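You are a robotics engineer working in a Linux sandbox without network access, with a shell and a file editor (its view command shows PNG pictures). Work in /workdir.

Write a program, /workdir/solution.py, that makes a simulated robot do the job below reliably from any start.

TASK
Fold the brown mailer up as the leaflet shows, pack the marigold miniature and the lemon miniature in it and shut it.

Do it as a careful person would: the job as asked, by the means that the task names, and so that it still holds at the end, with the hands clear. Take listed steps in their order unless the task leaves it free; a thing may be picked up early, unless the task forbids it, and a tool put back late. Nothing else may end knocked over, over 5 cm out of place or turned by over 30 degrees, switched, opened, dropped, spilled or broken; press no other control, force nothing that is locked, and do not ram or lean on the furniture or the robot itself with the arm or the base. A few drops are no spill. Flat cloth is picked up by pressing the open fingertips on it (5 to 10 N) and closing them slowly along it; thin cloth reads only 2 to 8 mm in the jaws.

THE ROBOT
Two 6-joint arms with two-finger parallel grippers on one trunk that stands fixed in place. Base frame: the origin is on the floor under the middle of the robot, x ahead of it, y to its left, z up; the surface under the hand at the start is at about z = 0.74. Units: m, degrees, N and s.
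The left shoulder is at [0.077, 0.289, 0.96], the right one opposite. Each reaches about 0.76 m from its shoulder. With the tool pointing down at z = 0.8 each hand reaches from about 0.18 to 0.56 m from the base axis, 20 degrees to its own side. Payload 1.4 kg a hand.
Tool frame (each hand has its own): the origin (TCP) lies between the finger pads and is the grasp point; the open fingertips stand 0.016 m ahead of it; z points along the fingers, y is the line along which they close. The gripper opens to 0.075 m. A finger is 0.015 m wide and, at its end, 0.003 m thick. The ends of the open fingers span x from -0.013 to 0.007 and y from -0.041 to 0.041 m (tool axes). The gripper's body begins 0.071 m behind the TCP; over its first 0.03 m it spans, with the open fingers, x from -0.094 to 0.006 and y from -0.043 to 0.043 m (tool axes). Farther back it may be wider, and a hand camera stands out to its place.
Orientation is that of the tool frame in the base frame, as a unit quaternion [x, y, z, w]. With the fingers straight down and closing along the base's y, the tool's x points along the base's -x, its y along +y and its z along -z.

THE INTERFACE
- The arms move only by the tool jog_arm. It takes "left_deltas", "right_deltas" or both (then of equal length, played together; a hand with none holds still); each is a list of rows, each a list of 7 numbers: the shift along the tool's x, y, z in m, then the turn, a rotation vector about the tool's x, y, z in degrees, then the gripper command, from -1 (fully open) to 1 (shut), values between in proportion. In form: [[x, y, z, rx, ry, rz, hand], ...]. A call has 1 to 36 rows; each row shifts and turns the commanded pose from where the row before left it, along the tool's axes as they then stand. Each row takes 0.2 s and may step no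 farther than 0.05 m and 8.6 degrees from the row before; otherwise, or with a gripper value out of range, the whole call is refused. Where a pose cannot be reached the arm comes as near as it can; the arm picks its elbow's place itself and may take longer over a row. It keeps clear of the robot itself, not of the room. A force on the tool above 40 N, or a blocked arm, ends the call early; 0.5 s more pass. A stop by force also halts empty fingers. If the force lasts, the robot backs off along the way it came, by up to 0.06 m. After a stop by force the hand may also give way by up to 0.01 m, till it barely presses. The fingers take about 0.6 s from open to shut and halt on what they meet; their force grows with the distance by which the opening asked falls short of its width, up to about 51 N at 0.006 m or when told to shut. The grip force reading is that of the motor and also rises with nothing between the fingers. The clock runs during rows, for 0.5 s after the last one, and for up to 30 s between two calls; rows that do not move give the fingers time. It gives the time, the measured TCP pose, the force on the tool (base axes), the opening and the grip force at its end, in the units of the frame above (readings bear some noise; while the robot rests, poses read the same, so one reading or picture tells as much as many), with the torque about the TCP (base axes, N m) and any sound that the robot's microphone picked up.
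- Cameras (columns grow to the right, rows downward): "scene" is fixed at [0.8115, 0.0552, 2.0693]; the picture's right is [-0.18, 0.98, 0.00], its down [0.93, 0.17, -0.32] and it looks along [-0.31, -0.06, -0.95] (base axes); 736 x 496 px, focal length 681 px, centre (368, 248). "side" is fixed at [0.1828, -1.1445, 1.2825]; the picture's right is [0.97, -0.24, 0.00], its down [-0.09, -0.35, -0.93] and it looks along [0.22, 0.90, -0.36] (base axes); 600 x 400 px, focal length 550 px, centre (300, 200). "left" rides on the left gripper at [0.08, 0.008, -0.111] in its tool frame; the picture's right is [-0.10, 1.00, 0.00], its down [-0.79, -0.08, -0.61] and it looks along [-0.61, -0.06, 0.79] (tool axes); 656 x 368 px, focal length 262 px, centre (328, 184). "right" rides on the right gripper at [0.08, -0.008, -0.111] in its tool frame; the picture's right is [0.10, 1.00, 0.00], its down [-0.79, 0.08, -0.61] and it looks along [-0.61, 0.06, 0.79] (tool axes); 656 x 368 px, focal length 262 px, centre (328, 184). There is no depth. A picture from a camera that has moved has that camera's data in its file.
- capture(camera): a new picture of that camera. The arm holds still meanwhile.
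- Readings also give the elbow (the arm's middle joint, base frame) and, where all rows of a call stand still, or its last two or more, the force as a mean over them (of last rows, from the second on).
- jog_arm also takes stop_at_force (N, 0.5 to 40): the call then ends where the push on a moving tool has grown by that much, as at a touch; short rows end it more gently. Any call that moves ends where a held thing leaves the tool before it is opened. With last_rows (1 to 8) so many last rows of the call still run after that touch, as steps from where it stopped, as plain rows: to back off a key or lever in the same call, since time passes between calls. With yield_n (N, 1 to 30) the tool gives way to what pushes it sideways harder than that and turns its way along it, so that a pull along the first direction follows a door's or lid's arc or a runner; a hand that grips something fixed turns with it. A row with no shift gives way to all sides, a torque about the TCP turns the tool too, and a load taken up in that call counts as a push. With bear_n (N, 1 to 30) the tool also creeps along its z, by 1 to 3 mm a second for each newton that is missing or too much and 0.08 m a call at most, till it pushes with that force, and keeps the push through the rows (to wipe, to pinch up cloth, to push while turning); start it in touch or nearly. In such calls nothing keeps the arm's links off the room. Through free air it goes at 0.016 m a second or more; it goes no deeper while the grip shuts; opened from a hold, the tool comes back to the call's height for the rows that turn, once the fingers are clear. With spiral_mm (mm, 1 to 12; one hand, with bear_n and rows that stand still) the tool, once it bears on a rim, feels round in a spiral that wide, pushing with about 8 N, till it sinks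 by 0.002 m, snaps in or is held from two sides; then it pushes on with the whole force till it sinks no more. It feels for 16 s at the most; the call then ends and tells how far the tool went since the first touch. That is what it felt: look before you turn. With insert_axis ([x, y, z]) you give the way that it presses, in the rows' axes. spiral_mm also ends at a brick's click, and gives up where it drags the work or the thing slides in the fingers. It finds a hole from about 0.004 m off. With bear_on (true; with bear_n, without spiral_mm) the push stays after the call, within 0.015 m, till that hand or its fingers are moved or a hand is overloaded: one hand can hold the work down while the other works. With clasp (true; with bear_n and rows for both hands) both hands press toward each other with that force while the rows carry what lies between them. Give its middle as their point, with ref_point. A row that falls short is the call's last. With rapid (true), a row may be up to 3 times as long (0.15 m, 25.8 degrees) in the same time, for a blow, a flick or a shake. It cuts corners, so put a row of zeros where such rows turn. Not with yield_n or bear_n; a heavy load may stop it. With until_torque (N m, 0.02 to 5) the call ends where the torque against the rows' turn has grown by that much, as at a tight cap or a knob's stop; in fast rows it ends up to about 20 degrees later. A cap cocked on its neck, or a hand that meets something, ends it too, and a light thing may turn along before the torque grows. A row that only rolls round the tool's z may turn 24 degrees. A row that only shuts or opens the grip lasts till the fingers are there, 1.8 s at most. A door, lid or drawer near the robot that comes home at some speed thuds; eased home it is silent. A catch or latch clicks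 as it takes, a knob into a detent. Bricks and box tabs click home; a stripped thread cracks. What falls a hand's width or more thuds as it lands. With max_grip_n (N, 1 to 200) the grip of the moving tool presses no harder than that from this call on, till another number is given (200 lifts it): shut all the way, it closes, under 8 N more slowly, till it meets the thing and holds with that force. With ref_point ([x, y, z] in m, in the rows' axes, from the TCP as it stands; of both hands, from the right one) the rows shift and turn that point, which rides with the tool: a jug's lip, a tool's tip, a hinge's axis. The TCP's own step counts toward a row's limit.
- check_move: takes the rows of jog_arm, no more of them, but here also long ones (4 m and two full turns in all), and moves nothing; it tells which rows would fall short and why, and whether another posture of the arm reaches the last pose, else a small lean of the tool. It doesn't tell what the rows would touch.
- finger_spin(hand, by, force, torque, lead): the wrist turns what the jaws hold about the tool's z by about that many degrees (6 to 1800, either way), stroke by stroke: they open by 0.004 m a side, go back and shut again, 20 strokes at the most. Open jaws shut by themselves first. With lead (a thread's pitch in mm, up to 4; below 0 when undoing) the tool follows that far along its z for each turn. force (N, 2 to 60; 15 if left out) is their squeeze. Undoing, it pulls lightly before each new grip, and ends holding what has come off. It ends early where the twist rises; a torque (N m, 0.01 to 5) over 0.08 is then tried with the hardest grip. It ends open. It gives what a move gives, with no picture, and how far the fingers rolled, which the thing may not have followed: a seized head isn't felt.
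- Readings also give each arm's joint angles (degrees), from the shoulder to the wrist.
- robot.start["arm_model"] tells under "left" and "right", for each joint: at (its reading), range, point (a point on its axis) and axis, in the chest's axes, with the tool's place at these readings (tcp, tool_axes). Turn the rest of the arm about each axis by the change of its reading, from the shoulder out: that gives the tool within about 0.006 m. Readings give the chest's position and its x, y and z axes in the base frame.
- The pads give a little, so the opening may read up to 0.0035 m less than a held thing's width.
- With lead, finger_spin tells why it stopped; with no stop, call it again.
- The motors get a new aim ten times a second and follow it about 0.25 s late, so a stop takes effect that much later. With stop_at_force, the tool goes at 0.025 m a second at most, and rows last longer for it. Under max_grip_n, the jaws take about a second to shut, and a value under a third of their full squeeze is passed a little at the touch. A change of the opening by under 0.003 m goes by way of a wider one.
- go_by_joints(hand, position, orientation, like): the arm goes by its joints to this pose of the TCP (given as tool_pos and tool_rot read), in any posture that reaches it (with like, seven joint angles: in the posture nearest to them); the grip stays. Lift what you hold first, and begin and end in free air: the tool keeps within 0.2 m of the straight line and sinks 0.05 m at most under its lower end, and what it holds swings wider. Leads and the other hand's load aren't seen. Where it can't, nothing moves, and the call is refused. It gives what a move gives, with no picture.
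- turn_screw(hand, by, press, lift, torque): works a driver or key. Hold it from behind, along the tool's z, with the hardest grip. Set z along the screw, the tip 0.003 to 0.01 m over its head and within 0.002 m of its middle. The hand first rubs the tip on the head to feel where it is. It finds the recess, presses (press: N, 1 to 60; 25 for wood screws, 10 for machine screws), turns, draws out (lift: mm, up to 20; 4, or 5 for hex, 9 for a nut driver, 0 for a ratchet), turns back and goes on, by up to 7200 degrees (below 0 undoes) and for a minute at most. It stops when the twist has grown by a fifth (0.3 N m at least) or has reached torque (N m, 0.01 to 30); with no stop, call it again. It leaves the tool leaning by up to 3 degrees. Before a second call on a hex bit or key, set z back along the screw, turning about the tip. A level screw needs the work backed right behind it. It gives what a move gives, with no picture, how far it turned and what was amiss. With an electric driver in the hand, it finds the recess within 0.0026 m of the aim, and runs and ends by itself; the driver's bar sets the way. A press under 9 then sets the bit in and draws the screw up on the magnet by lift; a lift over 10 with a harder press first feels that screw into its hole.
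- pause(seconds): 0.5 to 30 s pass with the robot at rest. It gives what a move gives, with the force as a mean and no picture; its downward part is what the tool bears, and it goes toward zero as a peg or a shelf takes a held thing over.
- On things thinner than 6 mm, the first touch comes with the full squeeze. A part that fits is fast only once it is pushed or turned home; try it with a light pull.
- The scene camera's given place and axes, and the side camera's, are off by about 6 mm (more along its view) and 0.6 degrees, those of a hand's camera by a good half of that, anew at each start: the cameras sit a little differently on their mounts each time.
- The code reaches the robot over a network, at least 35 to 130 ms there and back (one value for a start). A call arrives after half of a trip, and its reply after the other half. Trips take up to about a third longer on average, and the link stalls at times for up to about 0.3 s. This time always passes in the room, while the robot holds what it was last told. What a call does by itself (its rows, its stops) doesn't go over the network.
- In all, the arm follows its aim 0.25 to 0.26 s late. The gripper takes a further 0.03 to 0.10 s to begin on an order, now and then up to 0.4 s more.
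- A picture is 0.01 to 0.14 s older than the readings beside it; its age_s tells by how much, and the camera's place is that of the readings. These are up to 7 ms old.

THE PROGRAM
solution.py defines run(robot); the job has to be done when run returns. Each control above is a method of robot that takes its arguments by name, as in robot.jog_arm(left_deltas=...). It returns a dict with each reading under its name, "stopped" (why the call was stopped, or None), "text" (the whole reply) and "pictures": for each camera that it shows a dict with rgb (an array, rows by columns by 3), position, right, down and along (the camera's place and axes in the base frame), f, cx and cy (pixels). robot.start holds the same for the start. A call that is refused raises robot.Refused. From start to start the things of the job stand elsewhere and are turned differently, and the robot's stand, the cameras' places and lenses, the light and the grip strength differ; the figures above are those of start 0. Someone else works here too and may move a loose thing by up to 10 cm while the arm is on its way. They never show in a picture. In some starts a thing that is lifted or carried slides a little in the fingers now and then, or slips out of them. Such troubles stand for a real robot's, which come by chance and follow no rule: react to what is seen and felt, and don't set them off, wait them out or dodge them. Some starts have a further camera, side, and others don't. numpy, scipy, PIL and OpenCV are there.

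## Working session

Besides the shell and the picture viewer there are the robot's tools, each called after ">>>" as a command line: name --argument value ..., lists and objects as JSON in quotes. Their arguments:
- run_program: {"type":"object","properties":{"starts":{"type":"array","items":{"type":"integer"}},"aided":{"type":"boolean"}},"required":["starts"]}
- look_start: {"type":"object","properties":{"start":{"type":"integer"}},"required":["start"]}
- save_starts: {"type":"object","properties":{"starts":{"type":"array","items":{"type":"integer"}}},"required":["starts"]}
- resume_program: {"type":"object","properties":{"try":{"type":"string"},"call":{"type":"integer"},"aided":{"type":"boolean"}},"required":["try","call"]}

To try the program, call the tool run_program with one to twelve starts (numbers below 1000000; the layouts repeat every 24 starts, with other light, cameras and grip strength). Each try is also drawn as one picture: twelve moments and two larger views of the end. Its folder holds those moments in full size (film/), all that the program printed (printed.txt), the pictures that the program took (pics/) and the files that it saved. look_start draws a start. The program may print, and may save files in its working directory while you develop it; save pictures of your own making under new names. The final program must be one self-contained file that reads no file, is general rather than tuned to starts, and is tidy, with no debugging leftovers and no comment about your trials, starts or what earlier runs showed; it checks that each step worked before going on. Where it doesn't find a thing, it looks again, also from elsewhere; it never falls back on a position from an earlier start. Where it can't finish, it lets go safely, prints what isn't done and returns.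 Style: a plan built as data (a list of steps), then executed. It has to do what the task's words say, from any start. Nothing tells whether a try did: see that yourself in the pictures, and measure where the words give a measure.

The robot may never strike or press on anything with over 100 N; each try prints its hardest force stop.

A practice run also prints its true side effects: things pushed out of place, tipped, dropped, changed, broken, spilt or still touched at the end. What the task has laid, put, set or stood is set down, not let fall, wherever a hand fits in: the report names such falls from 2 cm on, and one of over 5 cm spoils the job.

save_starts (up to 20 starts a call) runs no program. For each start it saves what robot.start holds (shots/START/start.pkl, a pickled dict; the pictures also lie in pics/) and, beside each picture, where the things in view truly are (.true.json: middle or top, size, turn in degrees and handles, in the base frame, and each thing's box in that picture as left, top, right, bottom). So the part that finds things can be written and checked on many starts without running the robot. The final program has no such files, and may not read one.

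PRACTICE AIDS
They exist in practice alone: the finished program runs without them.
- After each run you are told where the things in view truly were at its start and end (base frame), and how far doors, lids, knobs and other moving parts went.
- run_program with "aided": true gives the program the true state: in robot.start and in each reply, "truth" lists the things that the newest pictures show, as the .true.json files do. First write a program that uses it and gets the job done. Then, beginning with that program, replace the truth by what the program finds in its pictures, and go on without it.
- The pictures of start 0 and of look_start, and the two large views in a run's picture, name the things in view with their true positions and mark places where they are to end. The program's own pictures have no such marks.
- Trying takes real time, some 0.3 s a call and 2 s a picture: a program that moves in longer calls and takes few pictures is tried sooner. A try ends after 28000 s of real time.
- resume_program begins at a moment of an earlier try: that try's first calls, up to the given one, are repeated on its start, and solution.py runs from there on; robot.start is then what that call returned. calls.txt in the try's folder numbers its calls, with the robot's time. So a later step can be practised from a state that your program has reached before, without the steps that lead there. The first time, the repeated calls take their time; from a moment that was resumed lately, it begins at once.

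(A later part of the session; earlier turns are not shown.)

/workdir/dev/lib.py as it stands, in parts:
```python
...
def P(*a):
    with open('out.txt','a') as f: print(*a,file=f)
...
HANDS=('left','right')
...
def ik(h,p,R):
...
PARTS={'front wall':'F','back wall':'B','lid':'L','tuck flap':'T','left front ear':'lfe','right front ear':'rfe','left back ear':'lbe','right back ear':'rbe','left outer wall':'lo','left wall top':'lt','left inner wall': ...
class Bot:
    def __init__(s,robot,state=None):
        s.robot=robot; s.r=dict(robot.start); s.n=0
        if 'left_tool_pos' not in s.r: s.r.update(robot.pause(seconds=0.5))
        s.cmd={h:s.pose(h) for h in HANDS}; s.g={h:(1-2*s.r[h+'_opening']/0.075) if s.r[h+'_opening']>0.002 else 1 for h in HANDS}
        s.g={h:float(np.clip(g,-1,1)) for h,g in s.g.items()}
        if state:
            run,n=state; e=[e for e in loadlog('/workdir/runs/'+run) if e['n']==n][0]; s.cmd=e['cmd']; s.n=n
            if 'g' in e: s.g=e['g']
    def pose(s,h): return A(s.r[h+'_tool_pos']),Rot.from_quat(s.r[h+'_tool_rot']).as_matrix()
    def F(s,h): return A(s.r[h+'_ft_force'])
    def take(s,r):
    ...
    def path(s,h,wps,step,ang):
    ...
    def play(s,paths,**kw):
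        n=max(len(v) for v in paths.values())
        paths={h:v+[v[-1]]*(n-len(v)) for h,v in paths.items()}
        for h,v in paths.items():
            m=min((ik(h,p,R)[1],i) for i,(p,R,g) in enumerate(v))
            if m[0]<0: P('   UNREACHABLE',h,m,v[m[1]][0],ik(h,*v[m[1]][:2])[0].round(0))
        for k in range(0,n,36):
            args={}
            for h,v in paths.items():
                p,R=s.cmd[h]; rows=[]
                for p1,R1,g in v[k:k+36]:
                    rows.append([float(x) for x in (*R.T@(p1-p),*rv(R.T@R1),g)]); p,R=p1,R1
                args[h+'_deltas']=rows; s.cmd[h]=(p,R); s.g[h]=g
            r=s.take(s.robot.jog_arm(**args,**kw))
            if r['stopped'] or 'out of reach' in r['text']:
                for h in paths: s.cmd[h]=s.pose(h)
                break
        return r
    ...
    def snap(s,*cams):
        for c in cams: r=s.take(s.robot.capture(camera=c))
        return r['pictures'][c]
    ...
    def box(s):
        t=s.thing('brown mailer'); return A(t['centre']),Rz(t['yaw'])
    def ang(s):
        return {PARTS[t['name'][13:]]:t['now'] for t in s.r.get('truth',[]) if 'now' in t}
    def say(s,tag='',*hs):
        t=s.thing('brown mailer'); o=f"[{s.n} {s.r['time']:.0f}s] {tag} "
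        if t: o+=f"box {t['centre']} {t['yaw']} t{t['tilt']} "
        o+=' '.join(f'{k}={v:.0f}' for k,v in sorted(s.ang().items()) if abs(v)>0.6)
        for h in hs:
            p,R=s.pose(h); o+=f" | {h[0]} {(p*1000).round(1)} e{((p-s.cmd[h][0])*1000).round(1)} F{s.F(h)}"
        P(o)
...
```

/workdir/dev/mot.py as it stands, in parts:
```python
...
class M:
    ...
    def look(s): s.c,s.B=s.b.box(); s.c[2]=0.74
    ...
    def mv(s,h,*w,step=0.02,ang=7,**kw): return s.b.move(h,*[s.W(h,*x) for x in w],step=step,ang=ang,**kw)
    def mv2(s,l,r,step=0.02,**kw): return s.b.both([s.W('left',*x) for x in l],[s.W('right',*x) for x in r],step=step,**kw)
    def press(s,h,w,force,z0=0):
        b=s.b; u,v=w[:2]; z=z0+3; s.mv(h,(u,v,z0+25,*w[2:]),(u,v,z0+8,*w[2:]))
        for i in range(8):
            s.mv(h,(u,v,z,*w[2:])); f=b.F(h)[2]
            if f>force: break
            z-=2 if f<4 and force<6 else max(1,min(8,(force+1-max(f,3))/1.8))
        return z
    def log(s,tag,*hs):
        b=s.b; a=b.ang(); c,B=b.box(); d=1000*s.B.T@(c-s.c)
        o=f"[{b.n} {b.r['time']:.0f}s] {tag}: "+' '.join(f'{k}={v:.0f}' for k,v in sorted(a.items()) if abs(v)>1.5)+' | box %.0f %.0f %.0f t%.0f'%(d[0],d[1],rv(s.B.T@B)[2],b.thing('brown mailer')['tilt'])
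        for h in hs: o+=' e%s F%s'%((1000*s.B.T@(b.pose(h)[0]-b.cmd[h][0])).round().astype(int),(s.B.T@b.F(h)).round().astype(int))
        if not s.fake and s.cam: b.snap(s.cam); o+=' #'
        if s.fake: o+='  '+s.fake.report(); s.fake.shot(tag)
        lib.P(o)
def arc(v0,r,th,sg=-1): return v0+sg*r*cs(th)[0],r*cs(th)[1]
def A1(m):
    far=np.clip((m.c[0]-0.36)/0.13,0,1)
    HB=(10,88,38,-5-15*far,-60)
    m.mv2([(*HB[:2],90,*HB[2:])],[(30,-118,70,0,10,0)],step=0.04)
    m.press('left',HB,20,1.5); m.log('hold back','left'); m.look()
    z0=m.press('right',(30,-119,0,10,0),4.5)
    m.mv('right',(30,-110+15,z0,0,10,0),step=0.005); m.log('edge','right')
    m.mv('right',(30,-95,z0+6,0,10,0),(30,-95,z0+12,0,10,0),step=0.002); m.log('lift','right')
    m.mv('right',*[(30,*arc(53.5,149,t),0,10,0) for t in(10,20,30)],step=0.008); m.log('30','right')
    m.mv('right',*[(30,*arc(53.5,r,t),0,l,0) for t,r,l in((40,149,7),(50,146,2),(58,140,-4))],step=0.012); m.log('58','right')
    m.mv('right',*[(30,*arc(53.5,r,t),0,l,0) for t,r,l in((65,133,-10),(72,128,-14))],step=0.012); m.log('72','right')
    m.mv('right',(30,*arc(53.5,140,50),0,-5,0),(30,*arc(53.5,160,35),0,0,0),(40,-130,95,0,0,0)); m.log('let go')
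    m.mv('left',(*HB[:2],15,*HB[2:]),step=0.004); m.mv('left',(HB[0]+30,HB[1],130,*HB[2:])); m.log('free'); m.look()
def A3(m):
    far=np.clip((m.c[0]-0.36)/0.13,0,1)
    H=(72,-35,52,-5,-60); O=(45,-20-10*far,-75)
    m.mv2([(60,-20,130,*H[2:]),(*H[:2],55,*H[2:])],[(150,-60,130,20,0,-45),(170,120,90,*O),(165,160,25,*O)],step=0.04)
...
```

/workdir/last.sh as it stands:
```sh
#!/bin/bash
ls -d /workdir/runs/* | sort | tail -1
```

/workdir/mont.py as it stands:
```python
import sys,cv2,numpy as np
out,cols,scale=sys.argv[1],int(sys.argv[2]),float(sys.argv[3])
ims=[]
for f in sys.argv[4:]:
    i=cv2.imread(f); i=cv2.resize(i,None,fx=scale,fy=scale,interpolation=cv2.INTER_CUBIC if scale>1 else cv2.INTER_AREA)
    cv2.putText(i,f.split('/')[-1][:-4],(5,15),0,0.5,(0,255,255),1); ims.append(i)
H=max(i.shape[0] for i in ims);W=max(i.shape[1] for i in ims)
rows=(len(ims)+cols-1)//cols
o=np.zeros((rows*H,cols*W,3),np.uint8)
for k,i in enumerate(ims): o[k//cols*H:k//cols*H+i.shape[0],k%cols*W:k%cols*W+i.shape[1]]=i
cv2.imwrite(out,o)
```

```bash
cd /workdir; cut -c1-200 runs/022*/out.txt
```

```text
[8 12s] hold back:  | box 10 3 0 t0 e[ 6 -3 16] F[-9 -3 22]
lag14 be10 ps0 sp2 z0=-1 e[  1. -13.   3.]  1.7 3.5 5.4 7.0 box[2. 0.]
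lag22 be10 ps0 sp2 z0=-1 e[  3. -18.   4.]  2.2 4.0 6.2 7.6 box[4. 3.]
lag30 be10 ps0 sp2 z0=-1 e[  6. -23.   6.]  2.9 4.7 6.4 8.1 box[4. 5.]
lag14 be4 ps0 sp2 z0=-3 e[  0. -17.   5.]  1.0 3.1 4.9 6.6 box[0. 1.]
lag22 be4 ps0 sp2 z0=-3 e[  1. -20.   5.]  1.3 3.2 5.3 6.7 box[2. 2.]
lag22 be16 ps0 sp2 z0=-3 e[  4. -18.   9.]  2.8 4.4 6.5 7.9 box[2. 3.]
lag22 be10 ps30 sp2 z0=-3 e[  3. -21.   6.]  1.5 3.6 5.3 7.1 box[2. 3.]
lag22 be10 ps-30 sp2 z0=-5 e[  3. -21.   9.]  2.0 4.0 6.1 7.4 box[2. 3.]
lag22 be4 ps30 sp2 z0=-5 e[  1. -30.   7.]  0.4 2.7 4.5 6.1 box[0. 1.]
   UNREACHABLE right (np.float64(-3.4557446432465184), 4) [ 0.3319 -0.0743  0.7638] [  44.   37.  108.   45.   86. -121.]
   >> ['right hand out of reach, approached as far as the arm can: row 4 (row 4: joint 6 at its end (1 is at the shoulder); short by 0.001 m and 3.0 degrees)']
   UNREACHABLE right (np.float64(-3.4557446432465184), 1) [ 0.3319 -0.0743  0.7588] [  44.   37.  108.   44.   86. -121.]
   >> ['right hand out of reach, approached as far as the arm can: row 1 (row 1: joint 6 at its end (1 is at the shoulder); short by 0.009 m and 2.0 degrees)']
   UNREACHABLE right (np.float64(-3.45574464324649), 1) [ 0.3319 -0.0743  0.7568] [  44.   38.  108.   43.   86. -121.]
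   >> ['right hand out of reach, approached as far as the arm can: row 1 (row 1: joint 6 at its end (1 is at the shoulder); short by 0.007 m and 2.0 degrees)']
   UNREACHABLE right (np.float64(-3.45574464324649), 1) [ 0.3319 -0.0743  0.7548] [  44.   38.  108.   43.   86. -121.]
   >> ['right hand out of reach, approached as far as the arm can: row 1 (row 1: joint 6 at its end (1 is at the shoulder); short by 0.009 m and 2.0 degrees)']
   UNREACHABLE right (np.float64(-3.4557446432465184), 1) [ 0.3319 -0.0743  0.7528] [  44.   38.  108.   43.   86. -121.]
   >> ['right hand out of reach, approached as far as the arm can: row 1 (row 1: joint 6 at its end (1 is at the shoulder); short by 0.008 m and 2.0 degrees)']
   UNREACHABLE right (np.float64(-3.45574464324649), 1) [ 0.3319 -0.0743  0.7508] [  44.   39.  108.   42.   86. -121.]
   >> ['right hand out of reach, approached as far as the arm can: row 1 (row 1: joint 6 at its end (1 is at the shoulder); short by 0.008 m and 2.0 degrees)']
   UNREACHABLE right (np.float64(-3.4557446432465184), 1) [ 0.3319 -0.0743  0.7488] [  44.   39.  108.   42.   86. -121.]
   >> ['right hand out of reach, approached as far as the arm can: row 1 (row 1: joint 6 at its end (1 is at the shoulder); short by 0.008 m and 1.0 degrees)']
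   UNREACHABLE right (np.float64(-3.4557446432465184), 0) [ 0.3319 -0.0743  0.7468] [  44.   39.  109.   41.   86. -121.]
   >> ['right hand out of reach, approached as far as the arm can: row 1 (row 1: joint 6 at its end (1 is at the shoulder); short by 0.017 m and 3.0 degrees)']
   UNREACHABLE right (np.float64(-3.4557446432465184), 0) [ 0.3319 -0.0743  0.7448] [  44.   39.  109.   41.   86. -121.]
   >> ['right hand out of reach, approached as far as the arm can: row 1 (row 1: joint 6 at its end (1 is at the shoulder); short by 0.017 m and 3.0 degrees)']
   UNREACHABLE right (np.float64(-5.373171196737815), 8) [ 0.3622 -0.0633  0.7428] [  42.   45.   99.   45.   86. -123.]
   >> ['right hand out of reach, approached as far as the arm can: row 2 (row 2: joint 6 at its end (1 is at the shoulder); short by 0.006 m and 1.0 degrees)']
   UNREACHABLE right (np.float64(-5.400518825203633), 17) [ 0.3627 -0.0631  0.7528] [  42.   43.   99.   47.   86. -123.]
   >> ['right hand out of reach, approached as far as the arm can: row 4 (row 4: joint 6 at its end (1 is at the shoulder); short by 0.004 m and 1.0 degrees)']
   UNREACHABLE right (np.float64(-5.416895813320423), 16) [ 0.363  -0.063   0.7588] [  42.   42.   99.   48.   86. -123.]
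   >> ['right hand out of reach, approached as far as the arm can: row 4 (row 4: joint 6 at its end (1 is at the shoulder); short by 0.004 m and 1.0 degrees)']
lag22 be10 ps55 sp2 z0=-13 e[0. 0. 0.]  -0.0 -0.0 box[0. 0.]
   UNREACHABLE right (np.float64(-3.1957563552626738), 0) [ 0.3281 -0.0757  0.7668] [  44.   36.  109.   45.   86. -121.]
   >> ['right hand out of reach, approached as far as the arm can: row 1 (row 1: joint 6 at its end (1 is at the shoulder); short by 0.012 m and 3.0 degrees)']
lag22 be10 ps0 sp6 z0=0 e[  1. -17.   4.]  1.9 3.9 5.7 7.1 box[3. 2.]
lag22 be10 ps0 sp1 z0=-1 e[ -0. -19.   4.]  2.0 3.9 6.1 7.3 box[2. 2.]
[9 12s] hold back:  | box 9 2 0 t0 e[ 5 -3 15] F[-10  -3  23]
lag14 be10 ps0 sp2 z0=-1 e[  2. -13.   3.]  1.6 3.5 5.4 6.9 box[2. 1.]
lag22 be10 ps0 sp2 z0=-1 e[  3. -18.   4.]  2.2 4.1 5.9 7.5 box[4. 3.]
lag30 be10 ps0 sp2 z0=-3 e[  5. -24.   5.]  2.1 4.0 5.8 7.5 box[3. 4.]
lag14 be4 ps0 sp2 z0=-3 e[  3. -19.   4.]  0.9 3.0 5.0 6.6 box[0. 0.]
lag22 be4 ps0 sp2 z0=-3 e[  2. -19.   5.]  1.1 3.6 5.4 6.7 box[2. 2.]
lag22 be16 ps0 sp2 z0=-3 e[  4. -19.   8.]  2.7 4.4 6.5 8.1 box[2. 3.]
lag22 be10 ps30 sp2 z0=-2 e[  6. -19.   5.]  2.2 3.9 5.9 7.5 box[2. 3.]
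lag22 be10 ps-30 sp2 z0=-5 e[  2. -21.   8.]  1.8 4.0 6.2 7.5 box[1. 2.]
lag22 be4 ps30 sp2 z0=-3 e[  4. -22.   5.]  1.1 3.5 5.3 7.1 box[2. 2.]
   UNREACHABLE right (np.float64(-4.768434262207791), 3) [ 0.3342 -0.075   0.7808] [  44.   34.  107.   48.   86. -123.]
   >> ['right hand out of reach, approached as far as the arm can: row 4 (row 4: joint 6 at its end (1 is at the shoulder); short by 0.002 m and 4.0 degrees)']
   UNREACHABLE right (np.float64(-4.768434262207791), 1) [ 0.3342 -0.075   0.7588] [  44.   37.  108.   44.   86. -123.]
   >> ['right hand out of reach, approached as far as the arm can: row 1 (row 1: joint 6 at its end (1 is at the shoulder); short by 0.011 m and 3.0 degrees)']
   UNREACHABLE right (np.float64(-4.768434262207791), 1) [ 0.3342 -0.075   0.7568] [  44.   38.  108.   43.   86. -123.]
   >> ['right hand out of reach, approached as far as the arm can: row 1 (row 1: joint 6 at its end (1 is at the shoulder); short by 0.011 m and 2.0 degrees)']
   UNREACHABLE right (np.float64(-4.768434262207791), 1) [ 0.3342 -0.075   0.7548] [  44.   38.  108.   43.   86. -123.]
   >> ['right hand out of reach, approached as far as the arm can: row 1 (row 1: joint 6 at its end (1 is at the shoulder); short by 0.009 m and 2.0 degrees)']
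   UNREACHABLE right (np.float64(-4.768434262207791), 1) [ 0.3342 -0.075   0.7528] [  44.   38.  108.   43.   86. -123.]
   >> ['right hand out of reach, approached as far as the arm can: row 1 (row 1: joint 6 at its end (1 is at the shoulder); short by 0.011 m and 2.0 degrees)']
   UNREACHABLE right (np.float64(-4.768434262207791), 1) [ 0.3342 -0.075   0.7508] [  44.   39.  108.   42.   86. -123.]
   >> ['right hand out of reach, approached as far as the arm can: row 1 (row 1: joint 6 at its end (1 is at the shoulder); short by 0.01 m and 2.0 degrees)']
   UNREACHABLE right (np.float64(-4.768434262207791), 1) [ 0.3342 -0.075   0.7488] [  44.   39.  108.   42.   86. -123.]
   >> ['right hand out of reach, approached as far as the arm can: row 1 (row 1: joint 6 at its end (1 is at the shoulder); short by 0.012 m and 2.0 degrees)']
   UNREACHABLE right (np.float64(-4.768434262207791), 1) [ 0.3342 -0.075   0.7468] [  44.   39.  108.   42.   86. -123.]
   >> ['right hand out of reach, approached as far as the arm can: row 1 (row 1: joint 6 at its end (1 is at the shoulder); short by 0.011 m and 2.0 degrees)']
   UNREACHABLE right (np.float64(-4.768434262207791), 1) [ 0.3342 -0.075   0.7448] [  44.   40.  108.   41.   86. -123.]
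   >> ['right hand out of reach, approached as far as the arm can: row 1 (row 1: joint 6 at its end (1 is at the shoulder); short by 0.011 m and 2.0 degrees)']
   UNREACHABLE right (np.float64(-6.579501757617891), 8) [ 0.3643 -0.0635  0.7428] [  42.   45.   99.   46.   86. -125.]
   >> ['right hand out of reach, approached as far as the arm can: row 2 (row 2: joint 6 at its end (1 is at the shoulder); short by 0.005 m and 1.0 degrees)']
   UNREACHABLE right (np.float64(-6.605319559057165), 18) [ 0.3648 -0.0633  0.7528] [  42.   43.   98.   47.   86. -125.]
   >> ['right hand out of reach, approached as far as the arm can: row 4 (row 4: joint 6 at its end (1 is at the shoulder); short by 0.005 m and 1.0 degrees)']
   UNREACHABLE right (np.float64(-6.620780259535664), 15) [ 0.3651 -0.0632  0.7588] [  42.   43.   98.   48.   86. -125.]
   >> ['right hand out of reach, approached as far as the arm can: row 3 (row 3: joint 6 at its end (1 is at the shoulder); short by 0.004 m and 1.0 degrees)']
lag22 be10 ps55 sp2 z0=-13 e[0. 0. 0.]  0.2 0.2 box[ 1. -0.]
   UNREACHABLE right (np.float64(-4.522717543680798), 0) [ 0.3304 -0.0765  0.7668] [  44.   36.  109.   45.   86. -123.]
   >> ['right hand out of reach, approached as far as the arm can: row 1 (row 1: joint 6 at its end (1 is at the shoulder); short by 0.015 m and 4.0 degrees)']
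lag22 be10 ps0 sp6 z0=-1 e[  3. -20.   5.]  1.8 3.8 5.9 7.5 box[0. 1.]
lag22 be10 ps0 sp1 z0=-2 e[  1. -20.   4.]  1.5 3.6 5.7 7.2 box[0. 1.]
[8 11s] hold back:  | box 11 2 0 t0 e[ 6 -3 16] F[-10  -4  22]
lag14 be10 ps0 sp2 z0=-1 e[  1. -13.   3.]  1.6 3.4 5.6 7.2 box[2. 1.]
lag22 be10 ps0 sp2 z0=-1 e[  4. -18.   4.]  2.2 4.1 6.3 7.8 box[4. 2.]
lag30 be10 ps0 sp2 z0=-1 e[  7. -23.   6.]  2.6 4.6 6.3 8.0 box[4. 5.]
lag14 be4 ps0 sp2 z0=-3 e[  1. -18.   5.]  1.0 3.0 5.0 6.4 box[ 1. -0.]
lag22 be4 ps0 sp2 z0=-3 e[  1. -20.   5.]  1.4 3.5 5.3 6.8 box[2. 2.]
lag22 be16 ps0 sp2 z0=-4 e[  4. -18.   8.]  2.3 4.1 6.1 7.5 box[2. 3.]
lag22 be10 ps30 sp2 z0=-3 e[  3. -21.   5.]  1.2 3.4 5.2 6.8 box[2. 2.]
lag22 be10 ps-30 sp2 z0=-3 e[  4. -20.   9.]  2.8 4.5 6.6 8.0 box[2. 3.]
lag22 be4 ps30 sp2 z0=-5 e[  2. -29.   7.]  0.5 2.6 4.4 6.2 box[1. 1.]
   UNREACHABLE right (np.float64(-5.224213251102228), 3) [ 0.3352 -0.078   0.7808] [  43.   34.  107.   48.   86. -123.]
   >> ['right hand out of reach, approached as far as the arm can: row 4 (row 4: joint 6 at its end (1 is at the shoulder); short by 0.002 m and 5.0 degrees)']
   UNREACHABLE right (np.float64(-5.224213251102228), 1) [ 0.3352 -0.078   0.7588] [  43.   37.  108.   44.   86. -123.]
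   >> ['right hand out of reach, approached as far as the arm can: row 1 (row 1: joint 6 at its end (1 is at the shoulder); short by 0.01 m and 3.0 degrees)']
   UNREACHABLE right (np.float64(-5.224213251102228), 1) [ 0.3352 -0.078   0.7568] [  43.   38.  108.   43.   86. -123.]
   >> ['right hand out of reach, approached as far as the arm can: row 1 (row 1: joint 6 at its end (1 is at the shoulder); short by 0.011 m and 3.0 degrees)']
   UNREACHABLE right (np.float64(-5.224213251102228), 1) [ 0.3352 -0.078   0.7548] [  43.   38.  108.   43.   86. -123.]
   >> ['right hand out of reach, approached as far as the arm can: row 1 (row 1: joint 6 at its end (1 is at the shoulder); short by 0.01 m and 2.0 degrees)']
   UNREACHABLE right (np.float64(-5.224213251102228), 1) [ 0.3352 -0.078   0.7528] [  43.   38.  109.   43.   86. -123.]
   >> ['right hand out of reach, approached as far as the arm can: row 1 (row 1: joint 6 at its end (1 is at the shoulder); short by 0.01 m and 2.0 degrees)']
   UNREACHABLE right (np.float64(-5.224213251102228), 1) [ 0.3352 -0.078   0.7508] [  43.   38.  109.   42.   86. -123.]
   >> ['right hand out of reach, approached as far as the arm can: row 1 (row 1: joint 6 at its end (1 is at the shoulder); short by 0.011 m and 2.0 degrees)']
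   UNREACHABLE right (np.float64(-5.224213251102228), 1) [ 0.3352 -0.078   0.7498] [  43.   39.  109.   42.   86. -123.]
   >> ['right hand out of reach, approached as far as the arm can: row 1 (row 1: joint 6 at its end (1 is at the shoulder); short by 0.011 m and 2.0 degrees)']
   UNREACHABLE right (np.float64(-5.224213251102228), 1) [ 0.3352 -0.078   0.7478] [  43.   39.  109.   42.   86. -123.]
   >> ['right hand out of reach, approached as far as the arm can: row 1 (row 1: joint 6 at its end (1 is at the shoulder); short by 0.011 m and 2.0 degrees)']
   UNREACHABLE right (np.float64(-5.224213251102228), 1) [ 0.3352 -0.078   0.7458] [  43.   39.  109.   41.   86. -123.]
   >> ['right hand out of reach, approached as far as the arm can: row 1 (row 1: joint 6 at its end (1 is at the shoulder); short by 0.011 m and 2.0 degrees)']
   UNREACHABLE right (np.float64(-7.0055293596298185), 8) [ 0.3653 -0.0665  0.7438] [  41.   44.   99.   46.   87. -125.]
   >> ['right hand out of reach, approached as far as the arm can: row 2 (row 2: joint 6 at its end (1 is at the shoulder); short by 0.006 m and 1.0 degrees)']
   UNREACHABLE right (np.float64(-7.030909897180905), 18) [ 0.3658 -0.0663  0.7538] [  41.   43.   99.   47.   87. -125.]
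   >> ['right hand out of reach, approached as far as the arm can: row 3 (row 3: joint 6 at its end (1 is at the shoulder); short by 0.004 m and 1.0 degrees)']
   UNREACHABLE right (np.float64(-7.046108574250155), 16) [ 0.3661 -0.0662  0.7598] [  41.   42.   99.   48.   87. -125.]
   >> ['right hand out of reach, approached as far as the arm can: row 3 (row 3: joint 6 at its end (1 is at the shoulder); short by 0.003 m and 1.0 degrees)']
lag22 be10 ps55 sp2 z0=-12 e[0. 0. 0.]  -0.0 -0.0 box[0. 0.]
   UNREACHABLE right (np.float64(-4.982389512550199), 0) [ 0.3314 -0.0795  0.7678] [  43.   35.  109.   45.   86. -123.]
   >> ['right hand out of reach, approached as far as the arm can: row 1 (row 1: joint 6 at its end (1 is at the shoulder); short by 0.013 m and 4.0 degrees)']
lag22 be10 ps0 sp6 z0=-1 e[  2. -20.   3.]  1.5 3.6 5.5 7.1 box[1. 1.]
lag22 be10 ps0 sp1 z0=-1 e[  1. -20.   3.]  1.7 3.7 5.9 7.4 box[1. 2.]
```

```bash
cd /workdir; python - <<'E'
s=open('dev/lib.py').read()
s=s.replace("if m[0]<0: P('   UNREACHABLE',h,m,v[m[1]][0],ik(h,*v[m[1]][:2])[0].round(0))","if m[0]<0: P('   UNREACHABLE',h,m,v[m[1]][0],ik(h,*v[m[1]][:2])[0].round(0)); raise Halt")
s=s.replace("class Bot:","class Halt(Exception): pass\nclass Bot:")
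s=s.replace("    def F(s,h):","    def rebase(s,*hs):\n        for h in hs: s.cmd[h]=s.pose(h)\n    def F(s,h):")
s+='''
def guard(f):
    def run(robot):
        try: f(robot)
        except Halt: P('HALT')
        except robot.Refused as e: P('REFUSED',str(e)[:300])
    return run
'''
open('dev/lib.py','w').write(s)
E
cat > solution.py <<'E'
import sys; sys.path.insert(0,'/workdir/dev')
from mot import *
@guard
def run(robot):
    b=Bot(robot,('020_start3',51)); b.snap('scene'); m=M(b)
    HB=(10,88,38,-10,-60)
    m.mv2([(*HB[:2],90,*HB[2:])],[(30,-118,70,0,10,0)],step=0.04); m.log('hover',*HANDS)
    m.press('left',HB,22,1.5); m.log('hold back','left')
    for lag,be,ps,sp in [(14,10,0,2),(22,10,0,2),(30,10,0,2),(14,4,0,2),(22,4,0,2),(22,16,0,2),(22,10,30,2),(22,10,-30,2),(22,10,0,6)]:
        m.look(); O=(0,be,ps); v=-106.7-4+lag
        z0=m.press('right',(35,-121,*O),4.5)
        m.mv('right',(35,v,z0,*O),step=0.005); e=1000*m.B.T@(b.pose('right')[0]-b.cmd['right'][0]); o=f'lag{lag} be{be} ps{ps} sp{sp} z0={z0:.0f} e{e.round()} '
        for dz in (10,16,22,27):
            m.mv('right',(35,v+dz/20,z0+dz,*O),step=sp/1000); B=b.ang().get('B',0); o+=' %.1f'%B
            if dz>10 and B<1: break
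        o+=' box%s'%(1000*m.B.T@(b.box()[0]-m.c)).round()[:2]
        P(o); m.mv('right',(35,-125,z0+24,*O),step=0.02)
        if b.ang().get('B',0)>0.3:
            m.mv('right',(35,-125,40,*O),(35,-90,40,*O)); m.press('right',(35,-90,*O),6,1.5); m.mv('right',(35,-90,25,*O))
E
cat > o.sh <<'E'
#!/bin/bash
n=$(basename $(/workdir/last.sh) | cut -d_ -f1); for d in /workdir/runs/${n}_*; do echo "== $(basename $d)"; cut -c1-${1:-170} $d/out.txt | head -${2:-70}; done
E
chmod +x o.sh
```

```text
(no output)
```

>>> resume_program --try "020_start3" --call 51 --aided true

```text
start 3: the program ran to its end; ended at 253 s after 145 calls; force stops 0; side effects: mailer back is still touched; picture: runs/023_start3/film.png
truly, at the start (base frame, m): brown mailer middle [0.482, -0.013, 0.741], turned 46.0 degrees; marigold miniature middle [0.438, 0.36, 0.748], turned -165.0 degrees; brown mailer inside top [0.479, -0.011, 0.742], turned 46.0 degrees; lemon miniature middle [0.501, -0.237, 0.748], turned -95.0 degrees; brown mailer tuck flap middle [0.312, 0.15, 0.741], turned to -0.0 degrees (shut 90.0, open 0.0); brown mailer lid middle [0.367, 0.097, 0.741], turned to -0.0 degrees (shut 90.0, open 0.0); brown mailer left lid wing middle [0.295, 0.025, 0.741], turned to 0.0 degrees (shut 90.0, open 0.0); brown mailer right lid wing middle [0.437, 0.173, 0.741], turned to 0.0 degrees (shut 90.0, open 0.0); brown mailer back wall middle [0.424, 0.043, 0.741], turned to -0.0 degrees (shut 90.0, open 0.0); brown mailer left back ear middle [0.348, -0.039, 0.741], turned to 0.0 degrees (shut 90.0, open 0.0); brown mailer right back ear middle [0.503, 0.122, 0.741], turned to 0.0 degrees (shut 90.0, open 0.0); brown mailer left outer wall middle [0.401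, -0.098, 0.741], turned to -0.0 degrees (shut 90.0, open 0.0); brown mailer right outer wall middle [0.564, 0.072, 0.741], turned to -0.0 degrees (shut 90.0, open 0.0); brown mailer left wall top middle [0.38, -0.12, 0.741], turned to 0.0 degrees (shut 90.0, open 0.0); brown mailer right wall top middle [0.584, 0.093, 0.741], turned to 0.0 degrees (shut 90.0, open 0.0); brown mailer left inner wall middle [0.36, -0.14, 0.741], turned to 0.0 degrees (shut 90.0, open 0.0)
truly, at the end (base frame, m): brown mailer middle [0.43, -0.026, 0.741], turned -83.0 degrees; marigold miniature middle [0.438, 0.36, 0.748], turned -165.0 degrees; brown mailer inside top [0.434, -0.026, 0.742], turned -83.0 degrees; lemon miniature middle [0.531, -0.25, 0.748], turned -111.0 degrees; brown mailer back wall middle [0.51, -0.016, 0.741], turned to 0.1 degrees (shut 90.0, open 0.0); brown mailer front wall middle [0.35, -0.036, 0.742], turned to 0.8 degrees (shut 90.0, open 0.0); brown mailer lid middle [0.588, -0.006, 0.741], turned to 0.0 degrees (shut 90.0, open 0.0); brown mailer left back ear middle [0.494, 0.094, 0.741], turned to 0.4 degrees (shut 90.0, open 0.0); brown mailer right front ear middle [0.365, -0.147, 0.742], turned to 0.3 degrees (shut 90.0, open 0.0); brown mailer left lid wing middle [0.578, 0.095, 0.741], turned to 0.3 degrees (shut 90.0, open 0.0); brown mailer left outer wall middle [0.415, 0.091, 0.741], turned to 0.0 degrees (shut 90.0, open 0.0); brown mailer right back ear middle [0.522, -0.127, 0.741], turned to 0.5 degrees (shut 90.0, open 0.0); brown mailer left wall top middle [0.412, 0.12, 0.741], turned to -0.0 degrees (shut 90.0, open 0.0); brown mailer right lid wing middle [0.603, -0.108, 0.741], turned to 0.5 degrees (shut 90.0, open 0.0); brown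 mailer tuck flap middle [0.664, 0.003, 0.741], turned to 0.0 degrees (shut 90.0, open 0.0); brown mailer left front ear middle [0.338, 0.075, 0.742], turned to 0.3 degrees (shut 90.0, open 0.0)
truly, parts that move: brown mailer tuck flap turns from 90 (shut) to 0 (open) degrees: -0 at the start, -0 to -0 on the way, 0 at the end; brown mailer lid turns from 90 (shut) to 0 (open) degrees: -0 at the start, -0 to 0.1 on the way, 0 at the end; brown mailer left lid wing turns from 90 (shut) to 0 (open) degrees: 0 at the start, 0 to 0.3 on the way, 0.3 at the end; brown mailer right lid wing turns from 90 (shut) to 0 (open) degrees: 0 at the start, 0 to 0.6 on the way, 0.5 at the end; brown mailer back wall turns from 90 (shut) to 0 (open) degrees: -0 at the start, -0 to 7.9 on the way, 0.1 at the end; brown mailer left back ear turns from 90 (shut) to 0 (open) degrees: 0 at the start, 0 to 0.4 on the way, 0.4 at the end; brown mailer right back ear turns from 90 (shut) to 0 (open) degrees: 0 at the start, 0 to 0.5 on the way, 0.5 at the end; brown mailer left outer wall turns from 90 (shut) to 0 (open) degrees: -0 at the start, -0 to 0.2 on the way, 0 at the end
```

```bash
cd /workdir; ./o.sh
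```

```text
== 023_start3
[53 98s] hover:  | box 0 0 0 t0 e[-2 -2  1] F[-3 -8  1] e[ 0 -2  6] F[-5  4 -2]
[61 105s] hold back:  | box 9 3 0 t0 e[ 7 -2 20] F[-9 -6 25]
lag14 be10 ps0 sp2 z0=-11 e[  2. -15.  12.]  1.1 3.0 4.9 6.5 box[1. 1.]
lag22 be10 ps0 sp2 z0=-11 e[  1. -21.  12.]  1.6 3.6 5.5 7.0 box[3. 3.]
lag30 be10 ps0 sp2 z0=-11 e[  5. -24.  13.]  2.4 4.0 5.9 7.3 box[4. 6.]
lag14 be4 ps0 sp2 z0=-13 e[  1. -20.  13.]  1.0 3.2 5.0 6.8 box[0. 0.]
lag22 be4 ps0 sp2 z0=-13 e[  1. -21.  13.]  1.0 3.2 4.8 6.7 box[1. 1.]
lag22 be16 ps0 sp2 z0=-11 e[  4. -19.  14.]  2.2 4.0 6.2 7.7 box[2. 3.]
lag22 be10 ps30 sp2 z0=-13 e[  3. -22.  13.]  1.2 3.1 5.0 6.6 box[2. 3.]
lag22 be10 ps-30 sp2 z0=-11 e[  3. -21.  15.]  2.4 4.5 6.3 7.9 box[2. 3.]
lag22 be10 ps0 sp6 z0=-13 e[  1. -21.  14.]  1.9 3.7 5.7 7.5 box[1. 1.]
```

```bash
cd /workdir; python - <<'E'
s=open('dev/mot.py').read()
i=s.index('def A1'); j=s.index('def A3')
s=s[:i]+'''def A1(m):
    far=np.clip((m.c[0]-0.36)/0.13,0,1)
    HB=(20,88,38,-5-15*far,-60); u=20
    m.mv2([(*HB[:2],90,*HB[2:]),(*HB[:2],30,*HB[2:])],[(u,-121,70,0,10,0),(u,-121,30,0,10,0)],step=0.04); m.b.rebase(*HANDS)
    m.press('left',HB,22,1.5); m.log('hold back','left'); m.look()
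    z0=m.press('right',(u,-121,0,10,0),4.5); P('z0',z0)
    m.mv('right',(u,-89,z0,0,10,0),step=0.005); m.log('edge','right')
    m.mv('right',(u,-89,z0+12,0,10,0),step=0.003); m.log('lift','right')
    def pt(t,r,l): v,z=arc(53.5,r,t); return (u,v,z+z0,0,l,0)
    m.mv('right',pt(10,142,10),pt(20,141,10),step=0.005); m.log('20','right')
    m.mv('right',pt(30,139,10),pt(40,137,7),step=0.008); m.log('40','right')
    m.mv('right',pt(50,135,2),pt(60,132,-6),step=0.012); m.log('60','right')
    m.mv('right',pt(68,128,-12),pt(76,124,-18),step=0.012); m.log('76','right')
    m.mv('right',pt(50,140,-5),pt(38,160,0),(40,-130,100,0,0,0)); m.log('let go')
    m.mv('left',(*HB[:2],15,*HB[2:]),step=0.004); m.mv('left',(HB[0]+30,HB[1],130,*HB[2:])); m.log('free'); m.look()
'''+s[j:]
open('dev/mot.py','w').write(s)
E
cat > solution.py <<'E'
import sys; sys.path.insert(0,'/workdir/dev')
from mot import *
@guard
def run(robot):
    b=Bot(robot,('020_start3',51)); b.snap('scene'); m=M(b); b.say('start')
    m.cam='side'; A1(m); A3(m)
E
```

```text
(no output)
```

>>> resume_program --try "020_start3" --call 51 --aided true

```text
start 3: the program ran to its end; ended at 148 s after 53 calls; force stops 0; side effects: none; picture: runs/024_start3/film.png
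truly, at the start (base frame, m): brown mailer middle [0.482, -0.013, 0.741], turned 46.0 degrees; marigold miniature middle [0.438, 0.36, 0.748], turned -165.0 degrees; brown mailer inside top [0.479, -0.011, 0.742], turned 46.0 degrees; lemon miniature middle [0.501, -0.237, 0.748], turned -95.0 degrees; brown mailer tuck flap middle [0.312, 0.15, 0.741], turned to -0.0 degrees (shut 90.0, open 0.0); brown mailer lid middle [0.367, 0.097, 0.741], turned to -0.0 degrees (shut 90.0, open 0.0); brown mailer left lid wing middle [0.295, 0.025, 0.741], turned to 0.0 degrees (shut 90.0, open 0.0); brown mailer right lid wing middle [0.437, 0.173, 0.741], turned to 0.0 degrees (shut 90.0, open 0.0); brown mailer back wall middle [0.424, 0.043, 0.741], turned to -0.0 degrees (shut 90.0, open 0.0); brown mailer left back ear middle [0.348, -0.039, 0.741], turned to 0.0 degrees (shut 90.0, open 0.0); brown mailer right back ear middle [0.503, 0.122, 0.741], turned to 0.0 degrees (shut 90.0, open 0.0); brown mailer left outer wall middle [0.401, -0.098, 0.741], turned to -0.0 degrees (shut 90.0, open 0.0); brown mailer right outer wall middle [0.564, 0.072, 0.741], turned to -0.0 degrees (shut 90.0, open 0.0); brown mailer left wall top middle [0.38, -0.12, 0.741], turned to 0.0 degrees (shut 90.0, open 0.0); brown mailer right wall top middle [0.584, 0.093, 0.741], turned to 0.0 degrees (shut 90.0, open 0.0); brown mailer left inner wall middle [0.36, -0.14, 0.741], turned to 0.0 degrees (shut 90.0, open 0.0)
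truly, at the end (base frame, m): brown mailer middle [0.43, -0.013, 0.75], turned -82.0 degrees; marigold miniature middle [0.438, 0.36, 0.748], turned -165.0 degrees; brown mailer inside top [0.434, -0.012, 0.75], turned -82.0 degrees; lemon miniature middle [0.528, -0.243, 0.748], turned -115.0 degrees; brown mailer left inner wall middle [0.406, 0.162, 0.75], turned to -0.3 degrees (shut 90.0, open 0.0); brown mailer left wall top middle [0.41, 0.133, 0.75], turned to -0.2 degrees (shut 90.0, open 0.0); brown mailer left outer wall middle [0.414, 0.104, 0.75], turned to 0.3 degrees (shut 90.0, open 0.0); brown mailer left front ear middle [0.345, 0.088, 0.778], turned to 0.4 degrees (shut 90.0, open 0.0); brown mailer right inner wall middle [0.454, -0.187, 0.75], turned to 0.1 degrees (shut 90.0, open 0.0); brown mailer right wall top middle [0.45, -0.159, 0.75], turned to 0.0 degrees (shut 90.0, open 0.0); brown mailer left back ear middle [0.492, 0.108, 0.741], turned to 0.5 degrees (shut 90.0, open 0.0); brown mailer right back ear middle [0.522, -0.113, 0.742], turned to 0.5 degrees (shut 90.0, open 0.0); brown mailer right outer wall middle [0.446, -0.13, 0.75], turned to 0.2 degrees (shut 90.0, open 0.0); brown mailer right lid wing middle [0.603, -0.093, 0.741], turned to -0.6 degrees (shut 90.0, open 0.0); brown mailer right front ear middle [0.376, -0.133, 0.778], turned to 0.5 degrees (shut 90.0, open 0.0); brown mailer front wall middle [0.36, -0.022, 0.778], turned to 38.5 degrees (shut 90.0, open 0.0)
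truly, parts that move: brown mailer tuck flap turns from 90 (shut) to 0 (open) degrees: -0 at the start, -0 to -0 on the way, 0 at the end; brown mailer lid turns from 90 (shut) to 0 (open) degrees: -0 at the start, -0.8 to 0.2 on the way, -0.8 at the end; brown mailer left lid wing turns from 90 (shut) to 0 (open) degrees: 0 at the start, 0 to 0.3 on the way, 0.3 at the end; brown mailer right lid wing turns from 90 (shut) to 0 (open) degrees: 0 at the start, -1.5 to 0.6 on the way, -0.6 at the end; brown mailer back wall turns from 90 (shut) to 0 (open) degrees: -0 at the start, -0 to 40.7 on the way, 10.1 at the end; brown mailer left back ear turns from 90 (shut) to 0 (open) degrees: 0 at the start, 0 to 0.5 on the way, 0.5 at the end; brown mailer right back ear turns from 90 (shut) to 0 (open) degrees: 0 at the start, 0 to 0.5 on the way, 0.5 at the end; brown mailer left outer wall turns from 90 (shut) to 0 (open) degrees: -0 at the start, -0 to 0.6 on the way, 0.3 at the end
```

```bash
cd /workdir; ./o.sh; d=$(./last.sh); python mont.py v/a.jpg 4 0.55 $(ls $d/pics/*side.png | tail -14 | head -12)
```

```text
== 024_start3
[52 94s] start box [0.41, -0.001, 0.741] -89.0 t0 
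[61 105s] hold back:  | box 10 3 0 t0 e[ 9 -1 18] F[-9 -5 23] #
z0 3
[65 109s] edge:  | box 5 6 0 t0 e[  0 -14  -1] F[  6 -11   2] #
[67 110s] lift: B=2 | box 5 7 0 t2 e[  0 -13  -6] F[ 0 -3 -3] #
[69 113s] 20: B=14 F=6 | box 5 9 0 t14 e[  1 -16  -4] F[ 0 -5 -4] #
[71 115s] 40: B=30 F=8 | box 5 14 0 t30 e[  1 -23  -4] F[-1 -5 -1] #
[73 116s] 60: B=35 F=42 | box 5 16 0 t35 e[  2 -27  -5] F[-5  1  3] #
[75 118s] 76: B=41 F=83 lt=-4 | box 6 20 1 t41 e[ -1 -15 -12] F[-6  4 -1] #
[77 120s] let go: B=10 F=39 | box 6 8 1 t10 #
[80 124s] free: B=10 F=39 | box 6 8 1 t10 #
[89 134s] hold base: B=10 F=39 | box -0 -1 0 t0 e[ 7 -3 12] F[-4 -2 15] #
[91 135s] under: B=9 F=38 | box -4 9 6 t0 e[-8  1 -8] F[ 0 11 -4] #
[93 138s] 65: B=10 F=38 | box -4 9 6 t0 e[-5  7 -4] F[  1 -10   1] #
[95 139s] 105: B=10 F=38 | box -4 9 6 t0 e[-6  4 -6] F[-1  7 -3] #
[97 141s] 138: B=10 F=38 | box -4 9 6 t0 e[-6  0 -5] F[-1 10 -2] #
[99 143s] holder out: B=10 F=38 | box -4 10 6 t9 #
[101 144s] 162: B=10 F=38 | box -4 9 6 t8 e[-6 -2 -5] F[-2  7 -3] #
[103 148s] up: F=38 | box -4 10 6 t9 #
```

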